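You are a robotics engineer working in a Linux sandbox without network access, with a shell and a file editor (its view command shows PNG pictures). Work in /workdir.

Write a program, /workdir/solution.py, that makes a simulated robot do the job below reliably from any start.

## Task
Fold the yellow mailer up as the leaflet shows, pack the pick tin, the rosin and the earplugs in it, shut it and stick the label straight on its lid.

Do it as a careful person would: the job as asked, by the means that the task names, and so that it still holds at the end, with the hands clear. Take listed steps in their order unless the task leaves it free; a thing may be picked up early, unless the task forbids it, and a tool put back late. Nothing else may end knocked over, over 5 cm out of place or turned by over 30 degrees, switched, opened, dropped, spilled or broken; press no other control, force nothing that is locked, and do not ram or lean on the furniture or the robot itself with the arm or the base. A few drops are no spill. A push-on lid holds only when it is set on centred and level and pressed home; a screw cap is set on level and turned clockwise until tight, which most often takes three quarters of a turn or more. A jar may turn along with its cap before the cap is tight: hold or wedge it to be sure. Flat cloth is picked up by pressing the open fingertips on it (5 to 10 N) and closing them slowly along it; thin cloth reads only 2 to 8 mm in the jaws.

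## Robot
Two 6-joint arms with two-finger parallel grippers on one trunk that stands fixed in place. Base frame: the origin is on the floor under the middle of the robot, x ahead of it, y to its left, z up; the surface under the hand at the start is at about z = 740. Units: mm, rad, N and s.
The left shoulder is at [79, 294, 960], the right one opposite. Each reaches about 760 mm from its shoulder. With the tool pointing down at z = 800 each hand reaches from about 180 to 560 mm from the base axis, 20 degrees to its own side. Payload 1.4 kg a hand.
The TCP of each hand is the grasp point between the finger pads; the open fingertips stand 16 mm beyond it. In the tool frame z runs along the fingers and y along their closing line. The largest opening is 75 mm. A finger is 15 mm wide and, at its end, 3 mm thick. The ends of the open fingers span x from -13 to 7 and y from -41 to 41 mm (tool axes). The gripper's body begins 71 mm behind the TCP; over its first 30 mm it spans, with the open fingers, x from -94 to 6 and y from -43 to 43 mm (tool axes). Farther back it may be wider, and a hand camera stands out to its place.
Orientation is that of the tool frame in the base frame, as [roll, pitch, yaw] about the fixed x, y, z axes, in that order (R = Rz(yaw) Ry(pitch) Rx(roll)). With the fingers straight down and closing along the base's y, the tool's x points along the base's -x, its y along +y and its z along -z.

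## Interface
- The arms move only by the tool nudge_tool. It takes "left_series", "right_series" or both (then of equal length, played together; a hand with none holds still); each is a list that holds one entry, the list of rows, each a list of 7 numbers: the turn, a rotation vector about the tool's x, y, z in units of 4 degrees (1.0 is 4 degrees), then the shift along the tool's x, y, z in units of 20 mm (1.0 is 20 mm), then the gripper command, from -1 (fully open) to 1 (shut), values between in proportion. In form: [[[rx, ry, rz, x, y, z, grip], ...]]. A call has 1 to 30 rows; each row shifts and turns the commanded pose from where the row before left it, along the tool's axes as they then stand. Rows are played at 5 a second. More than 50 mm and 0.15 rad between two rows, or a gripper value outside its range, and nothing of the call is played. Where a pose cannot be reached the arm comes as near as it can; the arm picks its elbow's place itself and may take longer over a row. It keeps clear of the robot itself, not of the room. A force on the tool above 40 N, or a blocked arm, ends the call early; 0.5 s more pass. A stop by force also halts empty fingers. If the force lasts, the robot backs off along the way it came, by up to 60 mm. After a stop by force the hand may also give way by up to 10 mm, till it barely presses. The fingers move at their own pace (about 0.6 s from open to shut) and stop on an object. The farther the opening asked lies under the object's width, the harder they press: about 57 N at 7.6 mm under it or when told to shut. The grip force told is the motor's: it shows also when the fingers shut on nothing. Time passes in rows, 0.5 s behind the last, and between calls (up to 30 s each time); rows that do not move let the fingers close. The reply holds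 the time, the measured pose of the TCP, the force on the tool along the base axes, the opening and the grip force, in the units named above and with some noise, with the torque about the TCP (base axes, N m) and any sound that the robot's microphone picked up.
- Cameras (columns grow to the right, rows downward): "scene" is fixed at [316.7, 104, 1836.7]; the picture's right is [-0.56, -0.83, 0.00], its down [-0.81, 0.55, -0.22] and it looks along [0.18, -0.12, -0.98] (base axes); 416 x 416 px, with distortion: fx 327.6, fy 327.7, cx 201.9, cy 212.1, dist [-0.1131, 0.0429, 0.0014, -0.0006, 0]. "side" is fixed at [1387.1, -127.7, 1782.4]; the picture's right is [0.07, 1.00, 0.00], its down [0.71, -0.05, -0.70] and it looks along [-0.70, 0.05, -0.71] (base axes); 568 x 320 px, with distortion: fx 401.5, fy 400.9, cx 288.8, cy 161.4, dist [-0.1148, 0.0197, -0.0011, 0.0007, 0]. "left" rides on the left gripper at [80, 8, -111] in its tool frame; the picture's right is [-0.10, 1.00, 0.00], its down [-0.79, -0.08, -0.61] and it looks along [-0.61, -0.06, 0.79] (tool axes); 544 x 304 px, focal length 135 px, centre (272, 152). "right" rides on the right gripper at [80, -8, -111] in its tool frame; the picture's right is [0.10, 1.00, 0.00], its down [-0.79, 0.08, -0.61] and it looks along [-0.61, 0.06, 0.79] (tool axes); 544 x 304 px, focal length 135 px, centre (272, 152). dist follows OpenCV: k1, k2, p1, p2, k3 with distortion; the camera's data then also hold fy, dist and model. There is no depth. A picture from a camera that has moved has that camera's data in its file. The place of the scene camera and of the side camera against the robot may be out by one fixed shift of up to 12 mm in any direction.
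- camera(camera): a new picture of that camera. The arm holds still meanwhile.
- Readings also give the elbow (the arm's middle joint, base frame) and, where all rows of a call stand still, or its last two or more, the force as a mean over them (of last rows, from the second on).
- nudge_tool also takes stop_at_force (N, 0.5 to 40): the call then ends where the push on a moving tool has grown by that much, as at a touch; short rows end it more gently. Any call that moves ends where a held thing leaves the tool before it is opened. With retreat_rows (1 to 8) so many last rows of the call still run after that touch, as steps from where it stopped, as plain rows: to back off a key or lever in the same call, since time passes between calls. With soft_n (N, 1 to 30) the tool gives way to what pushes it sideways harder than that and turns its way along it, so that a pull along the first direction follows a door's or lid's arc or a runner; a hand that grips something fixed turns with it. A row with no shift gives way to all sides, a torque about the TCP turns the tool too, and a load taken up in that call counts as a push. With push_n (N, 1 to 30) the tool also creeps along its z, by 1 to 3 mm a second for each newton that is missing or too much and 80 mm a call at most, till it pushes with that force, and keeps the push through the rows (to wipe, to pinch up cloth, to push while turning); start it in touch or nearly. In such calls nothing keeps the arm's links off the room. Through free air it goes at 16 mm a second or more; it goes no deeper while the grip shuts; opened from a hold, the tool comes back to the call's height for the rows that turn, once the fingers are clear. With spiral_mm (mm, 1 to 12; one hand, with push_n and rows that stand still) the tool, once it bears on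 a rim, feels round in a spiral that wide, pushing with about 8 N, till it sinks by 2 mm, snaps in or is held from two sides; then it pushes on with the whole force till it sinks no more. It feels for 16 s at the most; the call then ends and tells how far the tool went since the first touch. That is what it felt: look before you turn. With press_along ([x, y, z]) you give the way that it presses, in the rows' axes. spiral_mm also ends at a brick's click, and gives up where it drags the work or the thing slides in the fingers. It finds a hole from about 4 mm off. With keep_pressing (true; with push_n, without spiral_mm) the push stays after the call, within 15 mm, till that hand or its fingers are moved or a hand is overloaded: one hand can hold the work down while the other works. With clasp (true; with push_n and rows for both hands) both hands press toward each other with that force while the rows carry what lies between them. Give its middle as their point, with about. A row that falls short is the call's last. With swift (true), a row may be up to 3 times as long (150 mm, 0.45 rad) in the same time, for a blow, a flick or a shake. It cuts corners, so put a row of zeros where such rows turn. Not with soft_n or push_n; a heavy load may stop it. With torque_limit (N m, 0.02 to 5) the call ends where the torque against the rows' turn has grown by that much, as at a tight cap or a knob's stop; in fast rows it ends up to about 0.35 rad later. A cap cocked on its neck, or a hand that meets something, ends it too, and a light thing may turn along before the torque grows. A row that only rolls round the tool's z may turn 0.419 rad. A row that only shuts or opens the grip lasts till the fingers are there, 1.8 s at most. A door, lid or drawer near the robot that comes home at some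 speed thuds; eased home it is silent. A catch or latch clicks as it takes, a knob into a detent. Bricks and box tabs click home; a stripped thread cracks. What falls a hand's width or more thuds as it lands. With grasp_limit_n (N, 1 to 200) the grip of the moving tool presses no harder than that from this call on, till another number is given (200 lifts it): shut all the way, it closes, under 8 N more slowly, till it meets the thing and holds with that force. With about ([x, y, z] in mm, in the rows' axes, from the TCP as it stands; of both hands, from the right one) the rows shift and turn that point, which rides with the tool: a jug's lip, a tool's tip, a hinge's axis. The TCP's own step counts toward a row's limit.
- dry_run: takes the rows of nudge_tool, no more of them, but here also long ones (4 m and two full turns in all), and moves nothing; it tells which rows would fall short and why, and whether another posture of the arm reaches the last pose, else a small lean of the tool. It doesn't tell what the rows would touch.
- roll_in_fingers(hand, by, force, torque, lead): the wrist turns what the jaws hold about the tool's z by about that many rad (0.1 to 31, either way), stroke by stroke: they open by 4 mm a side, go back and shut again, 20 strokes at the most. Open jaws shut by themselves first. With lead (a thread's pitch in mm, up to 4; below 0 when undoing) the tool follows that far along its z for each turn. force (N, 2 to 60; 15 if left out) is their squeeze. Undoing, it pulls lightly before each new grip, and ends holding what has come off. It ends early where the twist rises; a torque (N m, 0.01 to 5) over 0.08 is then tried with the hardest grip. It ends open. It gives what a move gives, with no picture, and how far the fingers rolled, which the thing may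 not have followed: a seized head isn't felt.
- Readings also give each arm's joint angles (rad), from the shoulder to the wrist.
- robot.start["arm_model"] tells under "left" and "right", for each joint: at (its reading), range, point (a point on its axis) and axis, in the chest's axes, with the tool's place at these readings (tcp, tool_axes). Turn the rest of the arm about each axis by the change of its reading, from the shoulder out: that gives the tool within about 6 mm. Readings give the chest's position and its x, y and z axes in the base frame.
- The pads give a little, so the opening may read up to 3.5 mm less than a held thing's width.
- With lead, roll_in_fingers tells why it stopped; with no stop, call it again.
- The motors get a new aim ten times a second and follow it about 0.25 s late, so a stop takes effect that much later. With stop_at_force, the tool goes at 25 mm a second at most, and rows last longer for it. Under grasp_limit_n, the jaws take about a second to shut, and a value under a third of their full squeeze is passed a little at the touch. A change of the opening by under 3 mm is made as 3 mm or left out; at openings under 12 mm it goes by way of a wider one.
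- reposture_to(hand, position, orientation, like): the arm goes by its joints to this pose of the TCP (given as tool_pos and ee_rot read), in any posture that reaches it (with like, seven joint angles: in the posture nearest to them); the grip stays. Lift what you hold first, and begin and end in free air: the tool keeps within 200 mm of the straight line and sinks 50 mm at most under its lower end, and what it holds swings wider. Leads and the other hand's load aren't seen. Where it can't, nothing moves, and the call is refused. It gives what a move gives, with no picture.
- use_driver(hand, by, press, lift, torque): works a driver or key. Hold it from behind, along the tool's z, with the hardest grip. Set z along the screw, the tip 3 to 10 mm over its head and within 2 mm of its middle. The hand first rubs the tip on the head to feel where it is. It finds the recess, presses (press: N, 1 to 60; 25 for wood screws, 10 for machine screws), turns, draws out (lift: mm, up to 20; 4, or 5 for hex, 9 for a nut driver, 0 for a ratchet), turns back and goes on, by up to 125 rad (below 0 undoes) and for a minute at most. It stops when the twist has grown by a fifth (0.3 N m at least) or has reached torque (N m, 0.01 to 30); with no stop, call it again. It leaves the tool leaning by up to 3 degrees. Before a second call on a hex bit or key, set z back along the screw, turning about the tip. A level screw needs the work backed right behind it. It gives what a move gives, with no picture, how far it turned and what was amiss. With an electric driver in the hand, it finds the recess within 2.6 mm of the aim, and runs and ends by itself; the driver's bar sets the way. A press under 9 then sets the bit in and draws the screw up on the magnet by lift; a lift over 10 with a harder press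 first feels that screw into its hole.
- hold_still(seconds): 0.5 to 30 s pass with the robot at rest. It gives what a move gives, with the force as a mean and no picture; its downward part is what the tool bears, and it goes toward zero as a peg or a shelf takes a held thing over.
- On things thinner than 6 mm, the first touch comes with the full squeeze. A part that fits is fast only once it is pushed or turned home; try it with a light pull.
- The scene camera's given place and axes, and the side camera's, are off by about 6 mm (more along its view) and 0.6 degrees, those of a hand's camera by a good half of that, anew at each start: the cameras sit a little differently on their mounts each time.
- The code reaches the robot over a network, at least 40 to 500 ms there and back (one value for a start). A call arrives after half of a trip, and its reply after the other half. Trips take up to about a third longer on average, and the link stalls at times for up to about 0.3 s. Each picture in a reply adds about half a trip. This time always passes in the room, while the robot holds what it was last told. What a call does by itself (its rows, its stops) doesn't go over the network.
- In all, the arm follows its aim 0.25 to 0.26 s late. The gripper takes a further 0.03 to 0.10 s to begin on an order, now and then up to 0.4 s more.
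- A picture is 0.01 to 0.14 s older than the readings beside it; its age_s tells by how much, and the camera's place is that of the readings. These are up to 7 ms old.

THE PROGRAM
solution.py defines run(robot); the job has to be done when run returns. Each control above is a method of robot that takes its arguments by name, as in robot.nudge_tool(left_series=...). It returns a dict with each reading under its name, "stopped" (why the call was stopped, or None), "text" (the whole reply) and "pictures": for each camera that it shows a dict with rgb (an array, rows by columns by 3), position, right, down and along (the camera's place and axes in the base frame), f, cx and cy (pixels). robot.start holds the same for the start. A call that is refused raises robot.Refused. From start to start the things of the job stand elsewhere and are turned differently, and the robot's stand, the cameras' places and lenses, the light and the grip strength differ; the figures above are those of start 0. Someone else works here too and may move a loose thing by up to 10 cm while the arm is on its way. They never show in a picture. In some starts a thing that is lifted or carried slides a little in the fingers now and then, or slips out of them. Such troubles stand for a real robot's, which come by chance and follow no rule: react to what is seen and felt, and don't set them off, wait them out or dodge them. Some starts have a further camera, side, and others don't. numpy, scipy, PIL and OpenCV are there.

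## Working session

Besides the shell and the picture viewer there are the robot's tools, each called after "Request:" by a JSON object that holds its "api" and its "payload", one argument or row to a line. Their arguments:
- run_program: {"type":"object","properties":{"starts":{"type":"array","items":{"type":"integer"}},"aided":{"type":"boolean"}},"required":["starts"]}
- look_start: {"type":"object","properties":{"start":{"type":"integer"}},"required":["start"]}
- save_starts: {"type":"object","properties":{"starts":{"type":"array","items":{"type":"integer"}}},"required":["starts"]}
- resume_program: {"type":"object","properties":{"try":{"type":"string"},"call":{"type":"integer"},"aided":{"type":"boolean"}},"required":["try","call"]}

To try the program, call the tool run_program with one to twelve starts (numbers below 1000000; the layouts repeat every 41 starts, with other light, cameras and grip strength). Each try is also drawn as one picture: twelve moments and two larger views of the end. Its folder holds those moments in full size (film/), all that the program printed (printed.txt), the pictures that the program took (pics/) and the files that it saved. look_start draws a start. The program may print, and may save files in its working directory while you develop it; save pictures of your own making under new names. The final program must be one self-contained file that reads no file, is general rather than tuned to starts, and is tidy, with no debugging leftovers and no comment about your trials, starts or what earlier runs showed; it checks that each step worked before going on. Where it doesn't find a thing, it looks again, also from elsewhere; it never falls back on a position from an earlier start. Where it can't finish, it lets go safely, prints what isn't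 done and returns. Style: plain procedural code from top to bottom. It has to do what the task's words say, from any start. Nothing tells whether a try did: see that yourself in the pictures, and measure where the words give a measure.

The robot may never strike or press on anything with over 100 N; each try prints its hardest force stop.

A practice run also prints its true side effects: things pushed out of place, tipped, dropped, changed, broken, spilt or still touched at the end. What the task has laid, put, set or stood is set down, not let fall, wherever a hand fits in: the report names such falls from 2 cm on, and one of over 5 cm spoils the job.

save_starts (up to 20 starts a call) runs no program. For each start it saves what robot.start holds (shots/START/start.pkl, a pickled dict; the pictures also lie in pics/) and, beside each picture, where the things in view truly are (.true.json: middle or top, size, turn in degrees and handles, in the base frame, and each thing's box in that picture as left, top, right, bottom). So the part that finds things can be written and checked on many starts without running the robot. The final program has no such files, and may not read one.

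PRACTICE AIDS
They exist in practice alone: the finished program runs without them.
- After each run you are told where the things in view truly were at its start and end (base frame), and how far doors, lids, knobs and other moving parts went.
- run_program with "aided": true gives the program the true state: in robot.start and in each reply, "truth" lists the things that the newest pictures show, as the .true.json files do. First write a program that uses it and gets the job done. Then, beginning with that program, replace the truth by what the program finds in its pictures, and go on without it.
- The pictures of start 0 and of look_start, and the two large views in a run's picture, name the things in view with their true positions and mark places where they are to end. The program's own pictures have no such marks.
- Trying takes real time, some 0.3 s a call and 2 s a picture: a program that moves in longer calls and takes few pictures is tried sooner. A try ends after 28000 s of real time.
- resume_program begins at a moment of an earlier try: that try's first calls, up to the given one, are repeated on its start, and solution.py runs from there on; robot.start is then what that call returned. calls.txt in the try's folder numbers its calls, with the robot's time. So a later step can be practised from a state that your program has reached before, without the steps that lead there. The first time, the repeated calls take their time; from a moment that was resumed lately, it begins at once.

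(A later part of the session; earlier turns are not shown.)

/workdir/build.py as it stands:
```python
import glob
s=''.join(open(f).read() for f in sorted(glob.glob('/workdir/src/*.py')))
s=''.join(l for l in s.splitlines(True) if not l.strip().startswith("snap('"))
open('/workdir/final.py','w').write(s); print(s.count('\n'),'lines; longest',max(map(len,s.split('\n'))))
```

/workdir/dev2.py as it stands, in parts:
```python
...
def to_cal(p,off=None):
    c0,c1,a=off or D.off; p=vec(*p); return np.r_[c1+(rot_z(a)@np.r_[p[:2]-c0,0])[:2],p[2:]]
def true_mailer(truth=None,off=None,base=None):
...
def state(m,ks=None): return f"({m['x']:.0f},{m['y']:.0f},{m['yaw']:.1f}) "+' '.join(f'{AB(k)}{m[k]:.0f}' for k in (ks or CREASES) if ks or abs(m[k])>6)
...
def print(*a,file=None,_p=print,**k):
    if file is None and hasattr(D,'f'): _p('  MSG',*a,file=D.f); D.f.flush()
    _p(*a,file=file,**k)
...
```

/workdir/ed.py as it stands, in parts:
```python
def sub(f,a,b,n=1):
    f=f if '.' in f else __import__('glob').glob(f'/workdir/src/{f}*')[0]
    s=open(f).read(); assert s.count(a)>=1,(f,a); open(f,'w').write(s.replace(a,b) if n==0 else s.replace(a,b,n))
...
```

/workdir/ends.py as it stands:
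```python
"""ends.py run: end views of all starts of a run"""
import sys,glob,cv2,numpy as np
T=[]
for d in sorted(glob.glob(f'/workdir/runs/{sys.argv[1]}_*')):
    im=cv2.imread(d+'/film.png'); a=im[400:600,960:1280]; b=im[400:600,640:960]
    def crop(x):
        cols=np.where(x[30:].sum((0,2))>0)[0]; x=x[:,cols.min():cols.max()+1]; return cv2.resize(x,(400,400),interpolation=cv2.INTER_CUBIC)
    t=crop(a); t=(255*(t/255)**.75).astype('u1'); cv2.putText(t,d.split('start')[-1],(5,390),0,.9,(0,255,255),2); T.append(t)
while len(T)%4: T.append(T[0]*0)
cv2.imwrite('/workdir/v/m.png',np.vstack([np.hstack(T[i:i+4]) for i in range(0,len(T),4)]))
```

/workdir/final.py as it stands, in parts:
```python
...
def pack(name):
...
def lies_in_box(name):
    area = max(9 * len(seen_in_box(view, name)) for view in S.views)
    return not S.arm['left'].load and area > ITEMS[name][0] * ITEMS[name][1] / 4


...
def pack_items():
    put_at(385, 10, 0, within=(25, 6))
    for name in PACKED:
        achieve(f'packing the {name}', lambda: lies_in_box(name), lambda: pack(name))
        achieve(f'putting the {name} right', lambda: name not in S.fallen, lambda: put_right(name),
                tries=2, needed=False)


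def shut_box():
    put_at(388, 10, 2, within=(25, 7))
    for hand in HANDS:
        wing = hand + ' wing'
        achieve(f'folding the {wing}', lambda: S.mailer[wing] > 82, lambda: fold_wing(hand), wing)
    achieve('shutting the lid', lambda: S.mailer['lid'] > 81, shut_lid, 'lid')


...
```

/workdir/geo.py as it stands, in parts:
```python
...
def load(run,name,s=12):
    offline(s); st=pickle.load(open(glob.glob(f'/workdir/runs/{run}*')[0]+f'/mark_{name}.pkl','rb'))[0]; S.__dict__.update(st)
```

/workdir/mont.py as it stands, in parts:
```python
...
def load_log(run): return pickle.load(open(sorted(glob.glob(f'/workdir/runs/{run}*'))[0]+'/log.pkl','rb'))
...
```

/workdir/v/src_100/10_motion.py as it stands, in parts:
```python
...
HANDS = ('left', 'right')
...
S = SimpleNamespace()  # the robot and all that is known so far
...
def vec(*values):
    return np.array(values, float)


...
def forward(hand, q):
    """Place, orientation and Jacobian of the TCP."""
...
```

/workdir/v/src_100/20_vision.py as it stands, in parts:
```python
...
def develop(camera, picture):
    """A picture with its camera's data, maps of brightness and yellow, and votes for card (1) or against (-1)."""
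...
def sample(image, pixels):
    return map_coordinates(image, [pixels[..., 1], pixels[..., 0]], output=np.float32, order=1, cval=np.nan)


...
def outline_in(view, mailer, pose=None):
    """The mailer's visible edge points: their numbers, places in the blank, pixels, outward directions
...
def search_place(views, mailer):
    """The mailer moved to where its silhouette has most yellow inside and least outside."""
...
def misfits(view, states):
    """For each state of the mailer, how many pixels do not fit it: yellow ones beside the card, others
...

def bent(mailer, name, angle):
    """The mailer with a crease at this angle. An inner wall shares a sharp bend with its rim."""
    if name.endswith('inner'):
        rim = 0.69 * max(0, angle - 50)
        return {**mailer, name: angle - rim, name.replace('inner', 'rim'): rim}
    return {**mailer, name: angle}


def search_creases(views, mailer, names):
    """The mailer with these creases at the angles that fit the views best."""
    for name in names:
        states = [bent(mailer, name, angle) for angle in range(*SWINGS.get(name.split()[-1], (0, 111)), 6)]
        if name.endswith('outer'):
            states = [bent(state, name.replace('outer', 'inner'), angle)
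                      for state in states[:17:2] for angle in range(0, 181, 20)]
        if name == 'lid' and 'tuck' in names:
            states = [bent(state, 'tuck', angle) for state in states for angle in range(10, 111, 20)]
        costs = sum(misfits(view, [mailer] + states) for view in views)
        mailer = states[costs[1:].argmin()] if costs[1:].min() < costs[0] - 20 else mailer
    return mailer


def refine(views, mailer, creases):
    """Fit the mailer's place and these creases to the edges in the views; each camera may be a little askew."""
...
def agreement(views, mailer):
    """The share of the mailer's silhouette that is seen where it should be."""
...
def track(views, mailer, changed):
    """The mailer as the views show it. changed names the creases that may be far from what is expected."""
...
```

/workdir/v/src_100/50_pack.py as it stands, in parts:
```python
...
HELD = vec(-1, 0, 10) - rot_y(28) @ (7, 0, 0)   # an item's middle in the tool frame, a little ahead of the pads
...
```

```bash
cd /workdir; cat > w144.py <<'E'
import sys; sys.argv=['x']
exec(open('/workdir/mont.py').read())
import json
L=load_log('101_start144'); es=[e for e in L if e['tag']=='left wing' and e['cam'] in HANDS][:2]
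def views_of(a):
    out=[]
    for e,n in zip(es,(a,a+1)):
        S.reading=e['reading']; S.arm=e['arm']
        j=json.load(open(f"runs/100_start144/pics/{n}_{e['cam']}.json")); j['rgb']=cv2.imread(f"runs/100_start144/pics/{n}_{e['cam']}.png")[...,::-1]
        v0=develop(e['cam'],e['pic']); v=develop(e['cam'],dict(e['pic'],rgb=j['rgb']))
        A=lambda p:Rotation.from_matrix(np.array([p['right'],p['down'],p['along']]).T).as_matrix()
        v.place=v0.place+vec(*j['position'])-vec(*e['pic']['position']); v.axes=v0.axes@A(e['pic']).T@A(j); out.append(v)
    return out
if __name__=='__main__':
    m=dict(es[0]['mailer']); print(state(m)); ims=[]
    for a in (720,742,762,784):
        V=views_of(a); m['left wing']=88
        m0=refine(V,search_place(V,m),())
        st=[bent(m0,'left wing',x) for x in range(-24,111,6)]
        for v in V: print(v.camera,misfits(v,[m0]+st).astype(int).tolist())
        m=track(V,m,['left wing']); print(a,state(m),agreement(V,m))
        row=[]
        for v in V:
            im=(255*(v.rgb/255)**.6).astype('u1').copy(); im=cv2.resize(im,None,fx=2,fy=2,interpolation=cv2.INTER_CUBIC)
            for u in outline_in(v,m)[2]*2+.5: cv2.circle(im,(int(u[0]),int(u[1])),1,(0,0,255),-1)
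            row.append(im[60:540,80:560] if v.camera=='left' else im[60:540,560:1040])
            if v.camera=='right': row.append(cv2.resize(np.dstack([v.yellow*255,v.free*100,(v.bright>30)*255]).astype('u1'),None,fx=2,fy=2)[60:540,560:1040])
        ims.append(np.hstack(row))
    cv2.imwrite('v/m.png',np.vstack(ims[::3])[...,::-1])
E
python w144.py
```

```text
(390,15,-0.1) front90 back88 LFE85 LBE87 LW88 LO90 LR90 LI90 RFE86 RBE93 RO90 RR90 RI90
left [444, 725, 734, 728, 719, 695, 662, 644, 647, 653, 650, 653, 602, 515, 483, 469, 462, 453, 449, 443, 441, 448, 451, 459]
right [1191, 1723, 1651, 1582, 1516, 1453, 1382, 1331, 1279, 1240, 1206, 1171, 1137, 1103, 1085, 1084, 1127, 1160, 1180, 1185, 1187, 1197, 1210, 1227]
720 (388,13,-0.4) front90 back89 LFE85 LBE87 LW61 LO90 LR90 LI90 RFE86 RBE93 RO90 RR90 RI90 0.82
left [445, 734, 734, 731, 713, 683, 671, 671, 680, 680, 680, 680, 614, 503, 463, 457, 458, 457, 453, 449, 443, 441, 445, 448]
right [1220, 1695, 1605, 1540, 1479, 1429, 1376, 1335, 1300, 1268, 1235, 1202, 1181, 1149, 1143, 1153, 1180, 1204, 1227, 1223, 1224, 1237, 1243, 1254]
742 (389,13,-0.7) front90 back88 LFE85 LBE87 LW56 LO90 LR90 LI90 RFE86 RBE93 RO90 RR90 RI90 0.79
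left [428, 720, 723, 723, 708, 672, 660, 642, 654, 654, 660, 651, 606, 507, 448, 448, 440, 438, 435, 431, 429, 426, 432, 434]
right [1119, 1640, 1553, 1488, 1427, 1365, 1296, 1228, 1181, 1150, 1115, 1089, 1057, 1023, 1010, 1011, 1058, 1091, 1103, 1123, 1116, 1107, 1124, 1133]
762 (390,14,-1.0) front90 back88 LFE85 LBE87 LW56 LO90 LR90 LI90 RFE86 RBE93 RO90 RR90 RI90 0.82
left [408, 676, 685, 676, 670, 652, 604, 589, 595, 601, 601, 604, 574, 493, 441, 437, 427, 421, 411, 410, 408, 411, 419, 420]
right [1077, 1577, 1515, 1449, 1378, 1307, 1248, 1199, 1157, 1123, 1086, 1052, 1022, 992, 973, 972, 1000, 1039, 1056, 1077, 1086, 1098, 1101, 1109]
784 (392,14,-1.7) front90 back88 LFE85 LBE87 LW60 LO90 LR90 LI90 RFE86 RBE93 RO90 RR90 RI90 0.82
```

View /workdir/v/m.png

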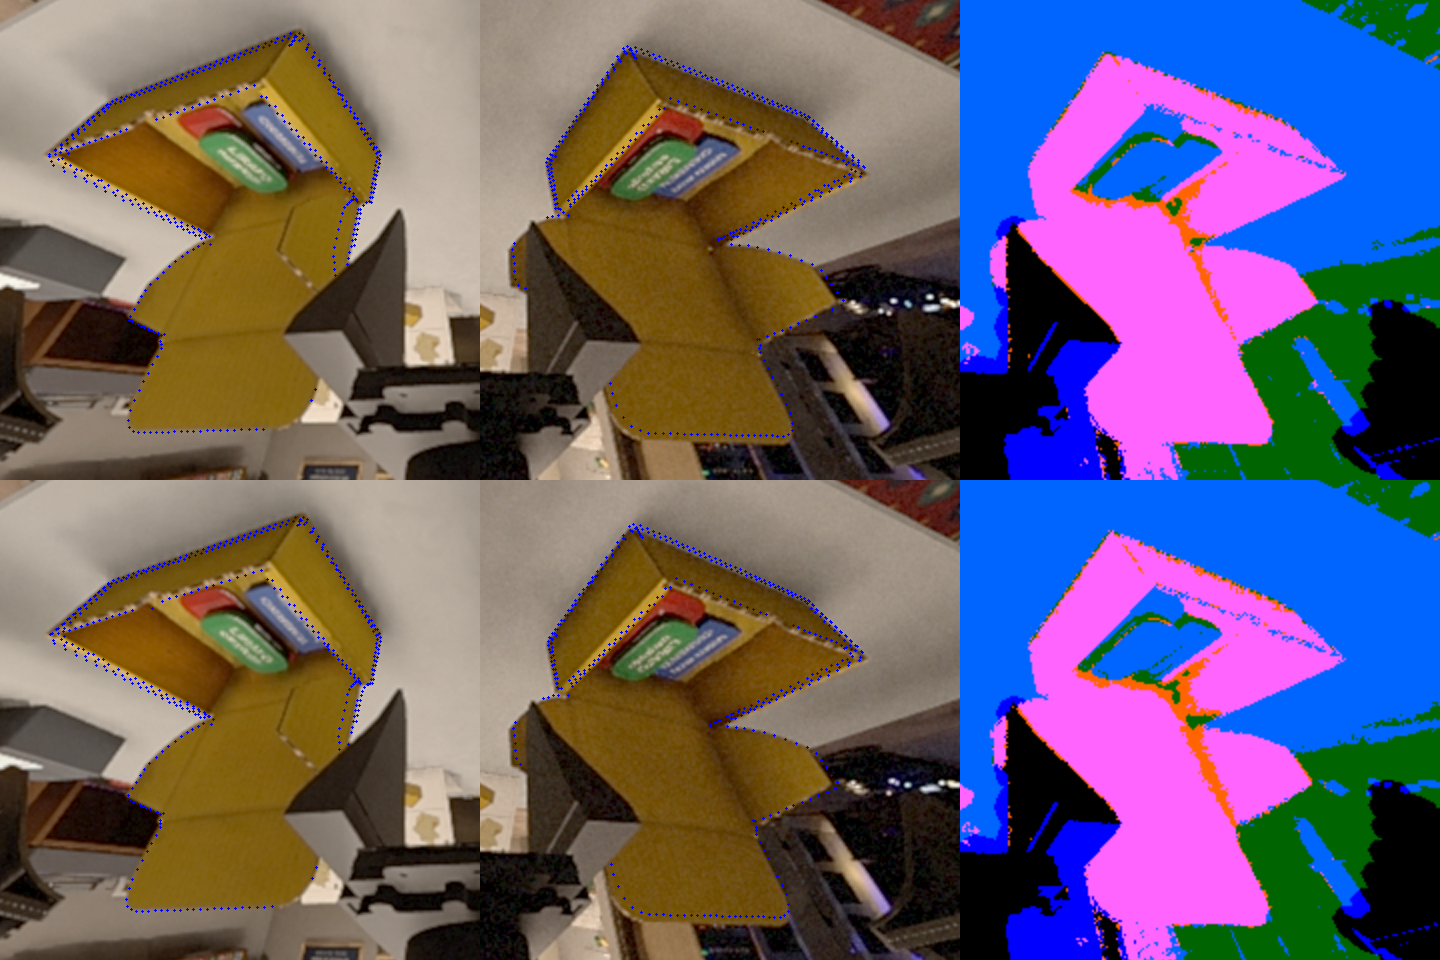

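```bash
cd /workdir; cat svtest.py; ls runs | cut -c1-3 | uniq -c | tail -22; du -sh runs; nproc; free -g | head -2; for r in 085 087 089 090 094 095 098 099 101; do grep -a -h -A1 "folding the .* wing" runs/${r}_*/out.txt | grep -a "  T" | python -c "
import sys,re
for l in sys.stdin:
    a,b=l.split('|'); print(' '.join(re.findall(r'[LR]W-?\d+',a)),'['+' '.join(re.findall(r'[LR]W[-+]\d+',b))+']',end='; ')
print()"; done
```

```text
"""svtest.py N..: survey only, offline"""
import sys
_a=sys.argv[1:]; sys.argv=sys.argv[:1]
src=open('/workdir/fake2.py').read()
import re
src=re.sub(r"def survey\(\):\n.*\n.*\n","",src)
exec(src)
def find_blank(v): t=TH[N]['yellow mailer']; return 1,flat_mailer(*t['centre'][:2],wrap(t['yaw']+90))
def fit_arms(v,m): G['views']=''.join(x[0] for x in v); return m,1
snap=lambda c:c
_route=route
def route(h,e):
    r=_route(h,e); G['legs']=G.get('legs','')+str(len(r)); return r
LIM=15
for N in map(int,_a):
    S.__dict__.clear(); G={}; POS={}; DONE=[]; D.stage=0; D.n=0; D.t0=time.time(); D.f=open('out.txt','w'); begin(Wrap(Fake(N)))
    _survey(); seek_label(); travel('right',home('right'))
    print(N,np.round(mailer_pose()),{k:(round(v) if not isinstance(v,str) else v) for k,v in G.items() if 'unseen' not in k},round(min([v for k,v in G.items() if 'unseen' in k]+[99])),round(S.reading['time']),file=sys.stdout)
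      8 079
     12 081
      1 082
      1 083
     12 084
     12 085
      4 086
     12 087
      1 088
     12 089
     12 090
      1 091
      1 092
      1 093
     12 094
     12 095
     12 096
     12 097
      2 098
      1 099
     12 100
      8 101
14G	runs
2
               total        used        free      shared  buff/cache   available
Mem:               3           0           2           0           1           3
LW98 []; LW98 RW97 []; LW93 []; LW93 RW94 []; LW87 []; LW87 RW96 []; LW95 []; LW95 RW91 []; LW94 []; LW94 RW92 []; LW91 []; LW91 RW92 []; LW92 []; LW92 RW94 []; LW94 []; LW94 RW91 []; LW90 []; LW90 RW93 []; LW93 []; LW93 RW91 []; 
LW87 []; LW87 RW88 []; LW91 []; LW91 RW93 []; LW87 []; LW93 []; LW93 RW89 []; LW90 []; LW89 RW91 []; LW90 []; LW90 RW90 []; LW93 []; LW93 RW89 []; LW92 []; LW92 RW87 []; LW90 []; LW90 RW86 []; LW89 []; LW89 RW88 []; LW90 []; LW90 RW86 []; 
LW88 []; LW88 RW94 []; LW89 []; LW89 RW90 []; LW97 []; LW97 RW89 []; LW91 []; LW91 RW88 []; LW91 []; LW91 RW92 []; LW89 []; LW89 RW90 []; LW92 []; LW92 RW88 []; LW94 []; LW94 RW89 []; LW90 []; LW90 RW91 []; LW89 []; LW89 RW88 []; LW91 []; LW91 RW89 []; 
LW89 []; LW89 RW88 []; LW88 []; LW88 RW93 []; LW88 []; LW88 RW86 []; LW95 []; LW95 RW92 []; LW90 []; LW90 RW92 []; LW88 []; LW88 RW89 []; LW91 []; LW91 RW89 []; LW90 []; LW90 RW89 []; LW88 []; LW88 RW88 []; LW90 []; LW90 RW94 []; LW92 []; LW92 RW93 []; 
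LW90 []; LW90 RW92 []; LW89 []; LW89 RW88 []; LW88 []; LW88 RW89 []; LW90 []; LW90 RW89 []; LW89 []; LW89 RW89 []; LW90 []; LW90 RW93 []; LW85 []; LW85 RW94 []; LW93 []; LW93 RW89 []; LW91 []; LW91 RW93 []; LW89 []; LW89 RW92 []; LW92 []; LW92 RW90 []; LW92 []; LW92 RW92 []; 
LW91 []; LW91 RW90 []; LW95 []; LW95 RW90 []; LW86 []; LW86 RW94 []; LW88 []; LW88 RW93 []; LW86 []; LW86 RW89 []; LW88 []; LW88 RW90 []; LW89 []; LW89 RW91 []; LW91 []; LW91 RW91 []; LW90 []; LW90 RW90 []; LW88 []; LW88 RW91 []; 


LW89 []; LW89 RW92 []; LW93 []; LW93 RW93 []; LW90 []; LW90 RW92 []; LW88 []; LW88 RW94 []; LW90 []; LW90 RW89 []; LW92 []; LW92 RW94 []; LW87 []; LW87 RW92 []; LW89 []; LW89 RW92 []; grep: runs/099_*/out.txt: No such file or directory
```

```bash
cd /workdir; cat > wtest.py <<'E'
import sys; sys.argv=['x']
src=open('/workdir/w144.py').read().split("if __name__")[0]; exec(src)
def lines_seen(view, state):
    _, _, pixels, normals, backed = outline_in(view, state)
    lines = pixels[backed, None] + normals[backed, None] * np.arange(-3, 3.1)[:, None]
    shade = np.nan_to_num(np.log(sample(view.bright, lines) + 10))
    return (np.ptp(shade, axis=1) / 0.3).clip(0, 1).sum()
A=np.arange(-24,111,6)
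def test(V,m,wing,true,label):
    m0=refine(V,search_place(V,m),()); st=[bent(m0,wing,x) for x in A]
    c=sum(misfits(v,st) for v in V); e=np.array([[lines_seen(v,s) for s in st] for v in V])
    near=abs(A-true)<8; far=abs(A-true)>14
    R.append((label,true,c,e)); return c,e
R=[]
m=dict(es[0]['mailer'])
for a in (720,742,762,784):
    m['left wing']=88; c,e=test(views_of(a),m,'left wing',90,f'100_144_{a}'); print((c-c.min()).astype(int).tolist()); print(np.round(e-e.min(1)[:,None]).astype(int).tolist())
for d in sorted(glob.glob('runs/09[045]*')+glob.glob('runs/101*')+glob.glob('runs/089*')):
    try: L=pickle.load(open(d+'/log.pkl','rb'))
    except Exception: continue
    for wing in ('left wing','right wing'):
        E=[e for e in L if e['tag']==wing and e['cam'] in HANDS][:2]
        if len(E)<2: continue
        V=[]
        for e in E: S.reading=e['reading']; S.arm=e['arm']; V.append(develop(e['cam'],e['pic']))
        test(V,dict(E[0]['mailer']),wing,true_mailer(E[1]['truth'],E[1]['off'],E[1]['mailer'])[wing],d[5:]+wing[0])
pickle.dump(R,open('v/wtest.pkl','wb'))
E
time python wtest.py; python - <<'E'
import pickle,numpy as np
R=pickle.load(open('/workdir/v/wtest.pkl','rb')); A=np.arange(-24,111,6)
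for k in (0,5,10,15,25):
    M=sorted((round((c-k*e.sum(0))[abs(A-t)>14].min()-(c-k*e.sum(0))[abs(A-t)<8].min()),l) for l,t,c,e in R); print(k,M[:10],np.median([m for m,_ in M]))
E
```

```text
[894, 832, 757, 681, 595, 491, 422, 373, 339, 303, 271, 186, 65, 15, 0, 37, 60, 76, 76, 74, 92, 108, 133]
[[0, 0, 0, 0, 0, 0, 0, 0, 0, 0, 1, 3, 7, 14, 6, 3, 4, 4, 9, 15, 14, 11, 6], [0, 0, 0, 0, 0, 0, 0, 0, 0, 0, 0, 0, 0, 0, 0, 0, 0, 0, 0, 3, 6, 7, 7]]
[830, 741, 667, 584, 510, 443, 400, 376, 340, 309, 274, 195, 58, 14, 0, 33, 64, 72, 81, 57, 75, 86, 94]
[[0, 0, 0, 0, 0, 0, 0, 0, 0, 0, 1, 3, 8, 14, 5, 3, 3, 3, 7, 11, 15, 12, 9], [0, 0, 0, 0, 0, 0, 0, 0, 0, 0, 0, 0, 0, 0, 0, 0, 0, 0, 0, 3, 6, 7, 7]]
[874, 801, 730, 667, 571, 482, 402, 366, 333, 305, 267, 194, 69, 2, 0, 25, 54, 61, 76, 65, 70, 81, 89]
[[0, 0, 0, 0, 0, 0, 0, 0, 0, 0, 1, 3, 7, 14, 5, 2, 3, 3, 7, 11, 15, 13, 8], [0, 0, 0, 0, 0, 0, 0, 0, 0, 0, 0, 0, 0, 0, 0, 0, 0, 0, 0, 3, 6, 7, 7]]
[848, 789, 728, 635, 537, 446, 379, 335, 313, 276, 239, 184, 81, 2, 0, 24, 47, 61, 83, 92, 101, 111, 122]
[[0, 0, 0, 0, 0, 0, 0, 0, 0, 0, 1, 2, 7, 14, 7, 4, 3, 3, 7, 11, 15, 12, 8], [0, 0, 0, 0, 0, 0, 0, 0, 0, 0, 0, 0, 0, 0, 0, 0, 0, 0, 0, 3, 6, 7, 7]]
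0 [(-84, '100_144_784'), (-75, '100_144_720'), (-66, '100_144_762'), (-58, '100_144_742'), (44, '101_start145r'), (50, '101_start144l'), (101, '101_start160r'), (104, '101_start128r'), (118, '101_start144r'), (122, '101_start145l')] 142.0
5 [(-63, '100_144_784'), (-41, '100_144_720'), (-31, '100_144_762'), (-25, '100_144_742'), (102, '101_start145r'), (119, '101_start144l'), (120, '101_start128r'), (134, '101_start160r'), (176, '101_start144r'), (181, '101_start158r')] 195.0
10 [(-28, '100_144_784'), (-16, '100_144_720'), (6, '100_144_762'), (11, '100_144_742'), (135, '101_start128r'), (141, '101_start145r'), (153, '101_start144l'), (167, '101_start160r'), (208, '101_start158r'), (241, '101_start158l')] 242.0
15 [(8, '100_144_784'), (15, '100_144_720'), (43, '100_144_762'), (47, '100_144_742'), (151, '101_start128r'), (177, '101_start145r'), (180, '101_start144l'), (199, '101_start160r'), (236, '101_start158r'), (257, '101_start158l')] 276.0
25 [(75, '100_144_720'), (80, '100_144_784'), (117, '100_144_762'), (120, '100_144_742'), (182, '101_start128r'), (229, '101_start144l'), (234, '101_start145r'), (265, '101_start160r'), (289, '101_start158l'), (290, '101_start158r')] 316.0
real	0m28.075s
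user	0m26.915s
sys	0m0.871s
```

```bash
cd /workdir; ls runs/*/log.pkl | wc -l; ls runs/*/log.pkl | cut -c6-8 | uniq -c; python - <<'E'
s=open('/workdir/wtest.py').read()
s=s.replace("""    return (np.ptp(shade, axis=1) / 0.3).clip(0, 1).sum()""","""    on_card = (sample(view.yellow, lines[:, ::6]) > 0.5).all(axis=1)
    return (np.ptp(shade[on_card], axis=1) / 0.3).clip(0, 1).sum()""")
open('/workdir/wtest.py','w').write(s)
E
time python wtest.py; python - <<'E'
import pickle,numpy as np
R=pickle.load(open('/workdir/v/wtest.pkl','rb')); A=np.arange(-24,111,6)
for k in (0,5,10,15,25):
    M=sorted((round((c-k*e.sum(0))[abs(A-t)>14].min()-(c-k*e.sum(0))[abs(A-t)<8].min()),l) for l,t,c,e in R); print(k,M[:10],np.median([m for m,_ in M]))
E
```

```text
104
      1 004
      1 005
      1 006
      1 007
      1 008
      1 009
      1 010
      1 011
      1 012
      1 013
      1 014
      1 015
      5 016
      1 017
      1 018
      1 019
      1 020
      1 021
      2 022
      1 023
      1 024
      1 025
      1 026
      1 027
      1 028
      1 029
      1 030
      1 031
      1 032
      1 033
      1 034
      1 035
      1 036
      1 037
      1 038
      1 039
      1 040
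      1 041
      1 042
      1 043
      1 044
      1 045
      1 046
      1 047
      1 048
      1 049
      1 050
      1 051
      1 052
      1 053
      1 054
      1 055
      1 056
      1 057
      1 058
      1 059
      1 060
      1 061
      1 062
      1 063
      1 064
      1 065
      1 066
      1 067
      1 068
      1 069
      1 070
      1 071
      1 072
      1 073
      1 074
      1 075
      1 076
      1 077
      1 078
      6 079
      3 081
      1 082
      1 088
      1 091
      1 092
      1 093
      2 098
      8 101
[894, 832, 757, 681, 595, 491, 422, 373, 339, 303, 271, 186, 65, 15, 0, 37, 60, 76, 76, 74, 92, 108, 133]
[[0, 0, 0, 0, 0, 0, 0, 0, 0, 0, 0, 0, 1, 0, 5, 2, 3, 4, 8, 15, 14, 9, 6], [0, 0, 0, 0, 0, 0, 0, 0, 0, 0, 0, 0, 0, 0, 0, 0, 0, 0, 0, 2, 3, 5, 4]]
[830, 741, 667, 584, 510, 443, 400, 376, 340, 309, 274, 195, 58, 14, 0, 33, 64, 72, 81, 57, 75, 86, 94]
[[0, 0, 0, 0, 0, 0, 0, 0, 0, 0, 0, 0, 2, 0, 3, 2, 3, 2, 6, 11, 15, 11, 8], [0, 0, 0, 0, 0, 0, 0, 0, 0, 0, 0, 0, 0, 0, 0, 0, 0, 0, 0, 0, 0, 0, 0]]
[874, 801, 730, 667, 571, 482, 402, 366, 333, 305, 267, 194, 69, 2, 0, 25, 54, 61, 76, 65, 70, 81, 89]
[[0, 0, 0, 0, 0, 0, 0, 0, 0, 0, 0, 0, 2, 0, 5, 2, 3, 3, 6, 11, 15, 12, 7], [0, 0, 0, 0, 0, 0, 0, 0, 0, 0, 0, 0, 0, 0, 0, 0, 0, 0, 0, 0, 0, 1, 2]]
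[848, 789, 728, 635, 537, 446, 379, 335, 313, 276, 239, 184, 81, 2, 0, 24, 47, 61, 83, 92, 101, 111, 122]
[[0, 0, 0, 0, 0, 0, 0, 0, 0, 0, 0, 0, 1, 0, 5, 3, 3, 3, 7, 10, 15, 12, 7], [0, 0, 0, 0, 0, 0, 0, 0, 0, 0, 0, 0, 0, 0, 0, 0, 0, 0, 0, 0, 0, 1, 0]]
0 [(-84, '100_144_784'), (-75, '100_144_720'), (-66, '100_144_762'), (-58, '100_144_742'), (44, '101_start145r'), (50, '101_start144l'), (101, '101_start160r'), (104, '101_start128r'), (118, '101_start144r'), (122, '101_start145l')] 142.0
5 [(-52, '100_144_784'), (-18, '100_144_762'), (-17, '100_144_742'), (-15, '100_144_720'), (109, '101_start144l'), (127, '101_start145r'), (135, '101_start128r'), (139, '101_start160r'), (171, '101_start144r'), (191, '101_start158r')] 197.5
10 [(-3, '100_144_784'), (34, '100_144_762'), (43, '100_144_742'), (45, '100_144_720'), (165, '101_start128r'), (168, '101_start145r'), (177, '101_start160r'), (180, '101_start144l'), (228, '101_start158r'), (233, '101_start144r')] 246.5
15 [(46, '100_144_784'), (87, '100_144_762'), (102, '100_144_742'), (105, '100_144_720'), (196, '101_start128r'), (207, '101_start145r'), (214, '101_start160r'), (251, '101_start144l'), (266, '101_start158r'), (286, '101_start158l')] 290.5
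25 [(144, '100_144_784'), (170, '100_144_762'), (213, '100_144_720'), (213, '100_144_742'), (257, '101_start128r'), (284, '101_start145r'), (290, '101_start160r'), (338, '101_start158l'), (340, '101_start133l'), (340, '101_start158r')] 341.5
real	0m29.490s
user	0m28.876s
sys	0m0.559s
```

```bash
cd /workdir; cat > ttest.py <<'E'
import sys; part=int(sys.argv[1]); sys.argv=['x']
exec(open('/workdir/mont.py').read())
def lines_seen(view, mailer):
    _, _, pixels, normals, backed = outline_in(view, mailer)
    lines = pixels[backed, None] + normals[backed, None] * np.arange(-3, 4)[:, None]
    on_card = (sample(view.yellow, lines[:, ::6]) > 0.5).all(axis=1)
    return (np.ptp(np.log(sample(view.bright, lines[on_card]) + 10), axis=1) / 0.3).clip(0, 1).sum()
_mis=misfits; K=0
def misfits(view,states): return _mis(view,states)-(K*np.array([lines_seen(view,s) for s in states]) if K else 0)
R=[]
for d in sorted(glob.glob('runs/101*')+glob.glob('runs/09[1238]*'))[part::2]:
    L=[e for e in pickle.load(open(d+'/log.pkl','rb')) if e['cam'] in HANDS and e['off']]
    for a,b in zip(L,L[1:]):
        if not(a['tag'] and a['tag']==b['tag'] and a['cam']=='left' and b['n']==a['n']+1): continue
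        V=[]
        for e in (a,b): S.reading=e['reading']; S.arm=e['arm']; V.append(develop(e['cam'],e['pic']))
        ks=a['tag'].split(','); t=true_mailer(b['truth'],b['off'],a['mailer']); out=[]
        for K in (0,20):
            m=track(V,dict(a['mailer']),ks); out.append({k:m[k]+(m[k.replace('inner','rim')]-t[k.replace('inner','rim')] if 'inner' in k else 0)-t[k] for k in ks})
        R.append((d,a['n'],t,out))
        for k in ks:
            if abs(out[0][k]-out[1][k])>3 or abs(out[1][k])>12: print(d[5:],a['n'],k,round(t[k]),round(out[0][k]),round(out[1][k]),flush=True)
pickle.dump(R,open(f'v/ttest{part}.pkl','wb')); print(len(R))
E
(python ttest.py 0 > a.txt 2>&1 & python ttest.py 1 > b.txt 2>&1; wait); cat a.txt b.txt
```

```text
Still running in the background as job /tmp/bash_jobs.1000/2a27f5fb6bc8 (pid 4263).
```

```bash
cd /workdir; cat a.txt b.txt | tr -d '\000'; python - <<'E'
import pickle,numpy as np,collections
R=sum((pickle.load(open(f'/workdir/v/ttest{i}.pkl','rb')) for i in (0,1)),[])
G=collections.defaultdict(list)
for d,n,t,(a,b) in R:
    for k in a: G[k.split()[-1]].append((a[k],b[k]))
for k,v in G.items(): v=np.abs(v); print(k,len(v),v.mean(0).round(1),v.max(0).round())
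E
```

```text
093_start25 462 left inner 92 -2 -25
101_start133 225 left back ear 48 -5 12
101_start133 382 left front ear 84 -7 -1
101_start133 506 left outer 49 -2 9
101_start133 506 left inner 35 2 -28
101_start133 580 left inner 92 -8 -39
101_start133 585 left inner 92 -2 -24
101_start133 669 right inner 93 -20 -20
101_start133 674 right inner 93 0 -20
101_start144 334 left back ear 86 -4 -7
101_start144 520 left inner 98 0 -35
101_start144 595 right inner 86 -2 -19
101_start148 130 left back ear 47 -3 12
101_start148 447 left inner 92 -1 -38
101_start148 523 right inner 96 -2 -20
101_start160 186 left back ear 12 -6 -1
101_start160 459 left inner 93 -1 -33
101_start160 535 right inner 98 -18 -28
104
098_start133 344 left front ear 83 -4 0
098_start133 402 front 86 -5 0
101_start128 448 left inner 90 -1 -31
101_start128 496 right inner 34 13 12
101_start128 527 right inner 98 -20 -29
101_start142 235 left back ear 48 -3 11
101_start142 535 left inner 91 -7 -36
101_start142 612 right inner 98 -1 -25
101_start145 435 left inner 101 -1 -31
101_start145 517 right inner 97 0 -21
101_start158 192 left back ear 44 -1 11
101_start158 483 left inner 97 0 -36
101_start158 566 right inner 90 -2 -20
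92
outer 54 [1.6 1.9] [7. 9.]
inner 54 [ 3.9 12.5] [20. 39.]
ear 82 [2.3 2.5] [ 7. 12.]
back 43 [1.  1.1] [5. 5.]
wing 36 [1.3 1.3] [9. 9.]
front 39 [1.2 1.1] [5. 5.]
lid 24 [3.5 3.5] [6. 6.]
```

```bash
cd /workdir; cat ed.py; python - <<'E'
exec(open('/workdir/ed.py').read())
sub('20','''def bent(mailer, name, angle):''','''def lines_seen(view, mailer):
    """How many of the edge points that lie in front of more card show there as a line or a change of shade."""
    _, _, pixels, normals, backed = outline_in(view, mailer)
    lines = pixels[backed, None] + normals[backed, None] * np.arange(-3, 4)[:, None]
    on_card = (sample(view.yellow, lines[:, ::6]) > 0.5).all(axis=1)
    contrast = np.ptp(np.log(sample(view.bright, lines[on_card]) + 10), axis=1)
    return np.interp(contrast, (0.08, 0.3), (0, 1)).sum()


def bent(mailer, name, angle):''')
sub('20','''        costs = sum(misfits(view, [mailer] + states) for view in views)
''','''        costs = sum(misfits(view, [mailer] + states) for view in views)
        if name.endswith('wing'):   # its silhouette is much the same from 55 to 95 degrees
            costs -= [22 * sum(lines_seen(view, state) for view in views) for state in [mailer] + states]
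''')
E
python w144.py | grep -v "^left\|^right"; cat tr.py; python - <<'E'
import sys; sys.argv=['x']
exec(open('/workdir/mont.py').read())
for run,a,b in (('101_start142',653,700),('101_start160',572,606)):
    T,arm=pickle.load(open(f'runs/{run}/trace.pkl','rb')); S.arm=arm; off=load_log(run)[-1]['off']
    for e in T:
        if a<e['n']<b and 'pack' in e['st']:
            p,r,_=forward('left',e['left']['q']); g,gr,_=forward('left',e['left']['goal']); t=e['things']['rosin']
            print(e['n'],e['st'][-40:],'held',np.round(p+r@HELD).tolist(),'goal',np.round(g+gr@HELD).tolist(),'rosin',np.round(to_cal(t['centre'],off)).tolist(),t['n'],'o',e['left']['o'],np.round(e['left']['f']).tolist(),'tilt',round(np.degrees(np.arccos(-r[2,2]))))
E
```

```text
def sub(f,a,b,n=1):
    f=f if '.' in f else __import__('glob').glob(f'/workdir/src/{f}*')[0]
    s=open(f).read(); assert s.count(a)>=1,(f,a); open(f,'w').write(s.replace(a,b) if n==0 else s.replace(a,b,n))
def put(f,name,new):
    """replace top-level function name by new text"""
    import re
    f=f if '.' in f else __import__('glob').glob(f'/workdir/src/{f}*')[0]
    s=open(f).read(); m=re.search(r'^def '+name+r'\(.*?(?=^\S|\Z)',s,re.S|re.M); assert m,name
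    tail=m[0][len(m[0].rstrip('\n')):]
    open(f,'w').write(s[:m.start()]+(new.strip('\n')+tail if new else '')+s[m.end():])
(390,15,-0.1) front90 back88 LFE85 LBE87 LW88 LO90 LR90 LI90 RFE86 RBE93 RO90 RR90 RI90
720 (388,13,-0.4) front90 back90 LFE85 LBE87 LW90 LO90 LR90 LI90 RFE86 RBE93 RO90 RR90 RI90 0.8
742 (389,13,-0.5) front90 back90 LFE85 LBE87 LW93 LO90 LR90 LI90 RFE86 RBE93 RO90 RR90 RI90 0.77
762 (390,14,-0.8) front90 back90 LFE85 LBE87 LW93 LO90 LR90 LI90 RFE86 RBE93 RO90 RR90 RI90 0.8
784 (392,15,-1.5) front90 back90 LFE85 LBE87 LW94 LO90 LR90 LI90 RFE86 RBE93 RO90 RR90 RI90 0.8
"""tr.py run a b [creases]: per-call trace (tip in the true mailer's frame, miss to goal, force)"""
exec(open('/workdir/dev2.py').read())
T,S.arm=pickle.load(open(rundir(sys.argv[1])+'/trace.pkl','rb')); a,b=map(int,sys.argv[2:4]); prev=None
I=lambda v:','.join(str(int(round(x))) for x in v)
for e in T:
    if a<=e['n']<=b:
        m=e['m']; R=rot_z(-m['yaw']); o=vec(m['x'],m['y'],TABLE); out=[str(e['n']),'>'.join(e['st'].split('>')[1:3] or [e['st']])[:30].ljust(30),f"({m['x']:.0f},{m['y']:.0f},{m['yaw']:.0f})"+(f"t{e['tilt']}" if e['tilt'] else '')+(f"z{e['z']-741:.0f}" if e['z']>742 else '')]
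        out+=[f'{AB(k)}{m[k]:.0f}' for k in CREASES if (abs(m[k]-prev['m'][k])>1.5 if prev else abs(m[k])>3)]
        for h in HANDS:
            d=e[h]
            if prev is None or np.abs(d['q']-prev[h]['q']).max()>.002 or abs(d['o']-prev[h]['o'])>1:
                t,r,_=forward(h,d['q']); g,gr,_=forward(h,d['goal']); p=t+r@TIP
                out.append(f"| {h[0]} {I(R@(p-o))} e{I(R@(p-g-gr@TIP))} r{np.degrees(np.linalg.norm(to_vector(r@gr.T))):.0f} F{I(-R@d['f'])} o{d['o']:.0f}")
        print(*out,file=sys.stdout); prev=e
654 3>look_down:57>look:30>travel:128>go:120 held [503.0, 428.0, 852.0] goal [503.0, 425.0, 852.0] rosin [541.0, 424.0, 748.0] 654 o 75.0 [-2.0, 0.0, -1.0] tilt 20
656 82>pack:136>pick_up:78>travel:128>go:120 held [535.0, 429.0, 807.0] goal [538.0, 427.0, 805.0] rosin [541.0, 424.0, 748.0] 656 o 68.0 [0.0, -1.0, 1.0] tilt 27
657 attempt:82>pack:136>pick_up:79 held [537.0, 429.0, 804.0] goal [538.0, 427.0, 805.0] rosin [541.0, 424.0, 748.0] 657 o 68.0 [-0.0, 0.0, 1.0] tilt 28
658 attempt:82>pack:136>pick_up:79 held [538.0, 428.0, 807.0] goal [538.0, 427.0, 805.0] rosin [541.0, 424.0, 748.0] 658 o 68.0 [-1.0, -0.0, -0.0] tilt 28
659 attempt:82>pack:136>pick_up:79 held [536.0, 428.0, 804.0] goal [538.0, 427.0, 805.0] rosin [541.0, 424.0, 748.0] 659 o 68.0 [0.0, -0.0, 0.0] tilt 28
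661 attempt:82>pack:136>pick_up:85 held [535.0, 428.0, 750.0] goal [536.0, 426.0, 750.0] rosin [541.0, 424.0, 748.0] 661 o 68.0 [-0.0, 1.0, 0.0] tilt 28
662 attempt:82>pack:136>pick_up:86 held [536.0, 427.0, 750.0] goal [536.0, 426.0, 750.0] rosin [541.0, 424.0, 748.0] 662 o 68.0 [1.0, 1.0, 1.0] tilt 28
663 attempt:82>pack:136>pick_up:87 held [536.0, 426.0, 750.0] goal [536.0, 426.0, 750.0] rosin [541.0, 425.0, 748.0] 663 o 43.4 [1.0, 1.0, 1.0] tilt 28
664 attempt:82>pack:136>pick_up:90 held [538.0, 426.0, 780.0] goal [536.0, 426.0, 780.0] rosin [534.0, 423.0, 748.0] 664 o 29.1 [2.0, 0.0, -2.0] tilt 28
665 attempt:82>pack:136>pick_up:90 held [538.0, 427.0, 782.0] goal [536.0, 426.0, 780.0] rosin [534.0, 423.0, 748.0] 665 o 11.1 [1.0, 1.0, -1.0] tilt 28
675 3>look_down:57>look:30>travel:128>go:120 held [406.0, 290.0, 849.0] goal [409.0, 290.0, 849.0] rosin [534.0, 423.0, 748.0] 675 o 74.6 [-3.0, -0.0, -0.0] tilt 3
677 3>look_down:57>look:30>travel:128>go:120 held [306.0, 318.0, 841.0] goal [310.0, 320.0, 841.0] rosin [534.0, 423.0, 748.0] 677 o 74.6 [2.0, -0.0, -0.0] tilt 15
679 3>look_down:57>look:30>travel:128>go:120 held [501.0, 299.0, 852.0] goal [503.0, 300.0, 852.0] rosin [534.0, 423.0, 748.0] 679 o 74.6 [-3.0, -0.0, -1.0] tilt 20
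681 5>look_down:57>look:30>travel:128>go:120 held [504.0, 425.0, 850.0] goal [503.0, 424.0, 852.0] rosin [534.0, 423.0, 748.0] 681 o 74.6 [0.0, 0.0, -0.0] tilt 20
683 82>pack:136>pick_up:78>travel:128>go:120 held [528.0, 428.0, 805.0] goal [530.0, 426.0, 805.0] rosin [534.0, 423.0, 748.0] 683 o 67.7 [2.0, 1.0, 1.0] tilt 28
684 attempt:82>pack:136>pick_up:79 held [528.0, 425.0, 803.0] goal [530.0, 426.0, 805.0] rosin [534.0, 423.0, 748.0] 684 o 67.7 [-2.0, -0.0, -1.0] tilt 28
685 attempt:82>pack:136>pick_up:79 held [532.0, 428.0, 806.0] goal [530.0, 426.0, 805.0] rosin [534.0, 423.0, 748.0] 685 o 67.7 [-1.0, -1.0, -1.0] tilt 28
686 attempt:82>pack:136>pick_up:79 held [528.0, 425.0, 803.0] goal [530.0, 426.0, 805.0] rosin [534.0, 423.0, 748.0] 686 o 67.7 [1.0, 1.0, -0.0] tilt 28
688 attempt:82>pack:136>pick_up:85 held [529.0, 421.0, 749.0] goal [530.0, 424.0, 750.0] rosin [534.0, 423.0, 748.0] 688 o 67.7 [-0.0, 2.0, 1.0] tilt 28
689 attempt:82>pack:136>pick_up:86 held [529.0, 425.0, 750.0] goal [530.0, 424.0, 750.0] rosin [534.0, 423.0, 748.0] 689 o 67.7 [-0.0, -1.0, 0.0] tilt 28
690 attempt:82>pack:136>pick_up:87 held [530.0, 424.0, 750.0] goal [530.0, 424.0, 750.0] rosin [534.0, 422.0, 748.0] 690 o 43.4 [0.0, -0.0, -0.0] tilt 28
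691 attempt:82>pack:136>pick_up:90 held [526.0, 424.0, 778.0] goal [530.0, 424.0, 780.0] rosin [530.0, 421.0, 775.0] 691 o 43.4 [-1.0, 0.0, -1.0] tilt 28
692 attempt:82>pack:138>carry:112 held [385.0, 47.0, 842.0] goal [387.0, 47.0, 845.0] rosin [385.0, 47.0, 838.0] 692 o 43.4 [-2.0, 3.0, 0.0] tilt 27
693 attempt:82>pack:138>carry:112 held [385.0, 47.0, 842.0] goal [387.0, 47.0, 845.0] rosin [385.0, 47.0, 838.0] 693 o 43.4 [-1.0, 2.0, -0.0] tilt 27
694 attempt:82>pack:139 held [387.0, 47.0, 845.0] goal [387.0, 47.0, 845.0] rosin [386.0, 47.0, 841.0] 694 o 43.4 [1.0, -0.0, -1.0] tilt 28
695 attempt:82>pack:141>set_down:125 held [385.0, 50.0, 759.0] goal [387.0, 47.0, 761.0] rosin [384.0, 49.0, 754.0] 695 o 43.4 [-1.0, -1.0, 1.0] tilt 28
696 attempt:82>pack:141>set_down:126 held [395.0, 49.0, 754.0] goal [396.0, 47.0, 754.0] rosin [394.0, 46.0, 751.0] 696 o 43.4 [-3.0, 1.0, 4.0] tilt 28
697 attempt:82>pack:141>set_down:128 held [393.0, 50.0, 749.0] goal [396.0, 47.0, 754.0] rosin [394.0, 46.0, 751.0] 697 o 56.3 [-2.0, 1.0, 1.0] tilt 27
698 attempt:82>pack:141>set_down:131 held [387.0, 45.0, 847.0] goal [387.0, 47.0, 848.0] rosin [394.0, 46.0, 751.0] 698 o 56.3 [1.0, 1.0, -3.0] tilt 28
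573 3>look_down:57>look:30>travel:128>go:120 held [506.0, 357.0, 853.0] goal [503.0, 356.0, 852.0] rosin [545.0, 348.0, 748.0] 573 o 74.5 [0.0, -0.0, 0.0] tilt 20
575 82>pack:136>pick_up:78>travel:128>go:120 held [540.0, 360.0, 806.0] goal [542.0, 359.0, 805.0] rosin [545.0, 348.0, 748.0] 575 o 68.5 [1.0, 0.0, 1.0] tilt 28
576 attempt:82>pack:136>pick_up:79 held [543.0, 361.0, 805.0] goal [542.0, 359.0, 805.0] rosin [545.0, 348.0, 748.0] 576 o 68.5 [-1.0, 0.0, 0.0] tilt 28
577 attempt:82>pack:136>pick_up:79 held [541.0, 360.0, 805.0] goal [542.0, 359.0, 805.0] rosin [545.0, 348.0, 748.0] 577 o 68.5 [0.0, 0.0, -0.0] tilt 28
579 attempt:82>pack:136>pick_up:85 held [539.0, 356.0, 750.0] goal [541.0, 355.0, 750.0] rosin [545.0, 348.0, 748.0] 579 o 68.5 [-1.0, 0.0, 1.0] tilt 28
580 attempt:82>pack:136>pick_up:86 held [542.0, 355.0, 749.0] goal [541.0, 355.0, 750.0] rosin [545.0, 348.0, 748.0] 580 o 68.5 [-1.0, -0.0, -1.0] tilt 28
581 attempt:82>pack:136>pick_up:87 held [542.0, 355.0, 749.0] goal [541.0, 355.0, 750.0] rosin [545.0, 349.0, 748.0] 581 o 43.7 [-2.0, -0.0, 0.0] tilt 28
582 attempt:82>pack:136>pick_up:90 held [542.0, 355.0, 781.0] goal [541.0, 355.0, 780.0] rosin [542.0, 348.0, 748.0] 582 o 32.8 [-1.0, -2.0, -1.0] tilt 28
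583 attempt:82>pack:136>pick_up:90 held [542.0, 355.0, 781.0] goal [541.0, 355.0, 780.0] rosin [542.0, 348.0, 748.0] 583 o 17.6 [2.0, 0.0, -2.0] tilt 28
593 3>look_down:57>look:30>travel:128>go:120 held [408.0, 289.0, 849.0] goal [409.0, 290.0, 849.0] rosin [542.0, 348.0, 748.0] 593 o 75.0 [-3.0, -1.0, -1.0] tilt 3
595 5>look_down:57>look:30>travel:128>go:120 held [500.0, 353.0, 850.0] goal [503.0, 353.0, 852.0] rosin [542.0, 348.0, 748.0] 595 o 75.0 [2.0, 1.0, 0.0] tilt 19
597 82>pack:136>pick_up:78>travel:128>go:120 held [537.0, 360.0, 804.0] goal [539.0, 359.0, 805.0] rosin [542.0, 348.0, 748.0] 597 o 68.0 [-0.0, 0.0, 2.0] tilt 28
598 attempt:82>pack:136>pick_up:79 held [539.0, 360.0, 806.0] goal [539.0, 359.0, 805.0] rosin [542.0, 348.0, 748.0] 598 o 68.0 [2.0, -0.0, -0.0] tilt 28
600 attempt:82>pack:136>pick_up:85 held [536.0, 357.0, 749.0] goal [538.0, 358.0, 750.0] rosin [542.0, 348.0, 748.0] 600 o 68.0 [0.0, -0.0, 0.0] tilt 28
601 attempt:82>pack:136>pick_up:86 held [539.0, 360.0, 751.0] goal [538.0, 358.0, 750.0] rosin [542.0, 348.0, 748.0] 601 o 68.0 [-1.0, 0.0, -0.0] tilt 28
602 attempt:82>pack:136>pick_up:86 held [538.0, 356.0, 750.0] goal [538.0, 358.0, 750.0] rosin [542.0, 348.0, 748.0] 602 o 68.0 [0.0, -0.0, -0.0] tilt 28
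603 attempt:82>pack:136>pick_up:86 held [536.0, 359.0, 750.0] goal [538.0, 358.0, 750.0] rosin [542.0, 348.0, 748.0] 603 o 68.0 [3.0, -1.0, -2.0] tilt 28
604 attempt:82>pack:136>pick_up:87 held [536.0, 359.0, 750.0] goal [538.0, 358.0, 750.0] rosin [542.0, 351.0, 748.0] 604 o 43.5 [2.0, -0.0, -0.0] tilt 28
605 attempt:82>pack:136>pick_up:90 held [535.0, 359.0, 777.0] goal [538.0, 358.0, 780.0] rosin [541.0, 351.0, 776.0] 605 o 43.5 [0.0, 1.0, -1.0] tilt 28
```

```bash
cd /workdir; python - <<'E'
exec(open('/workdir/ed.py').read())
sub('90',"lambda: lies_in_box(name), lambda: pack(name))","lambda: lies_in_box(name), lambda: pack(name), tries=6)")
sub('90',"shut_lid, 'lid')","shut_lid, 'lid', tries=6)")
E
python build.py; cp final.py solution.py; diff v/final_100.py solution.py; cp final.py v/final_102.py; cp -r src v/src_102; python ends.py 100; df -h . | tail -1
```

```text
2087 lines; longest 120
700a701,709
> def lines_seen(view, mailer):
>     """How many of the edge points that lie in front of more card show there as a line or a change of shade."""
>     _, _, pixels, normals, backed = outline_in(view, mailer)
>     lines = pixels[backed, None] + normals[backed, None] * np.arange(-3, 4)[:, None]
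>     on_card = (sample(view.yellow, lines[:, ::6]) > 0.5).all(axis=1)
>     contrast = np.ptp(np.log(sample(view.bright, lines[on_card]) + 10), axis=1)
>     return np.interp(contrast, (0.08, 0.3), (0, 1)).sum()
> 
> 
718a728,729
>         if name.endswith('wing'):   # its silhouette is much the same from 55 to 95 degrees
>             costs -= [22 * sum(lines_seen(view, state) for view in views) for state in [mailer] + states]
2033c2044
<         achieve(f'packing the {name}', lambda: lies_in_box(name), lambda: pack(name))
---
>         achieve(f'packing the {name}', lambda: lies_in_box(name), lambda: pack(name), tries=6)
2043c2054
<     achieve('shutting the lid', lambda: S.mailer['lid'] > 81, shut_lid, 'lid')
---
>     achieve('shutting the lid', lambda: S.mailer['lid'] > 81, shut_lid, 'lid', tries=6)
/dev/vda        252G   16G   66G  19% /
```

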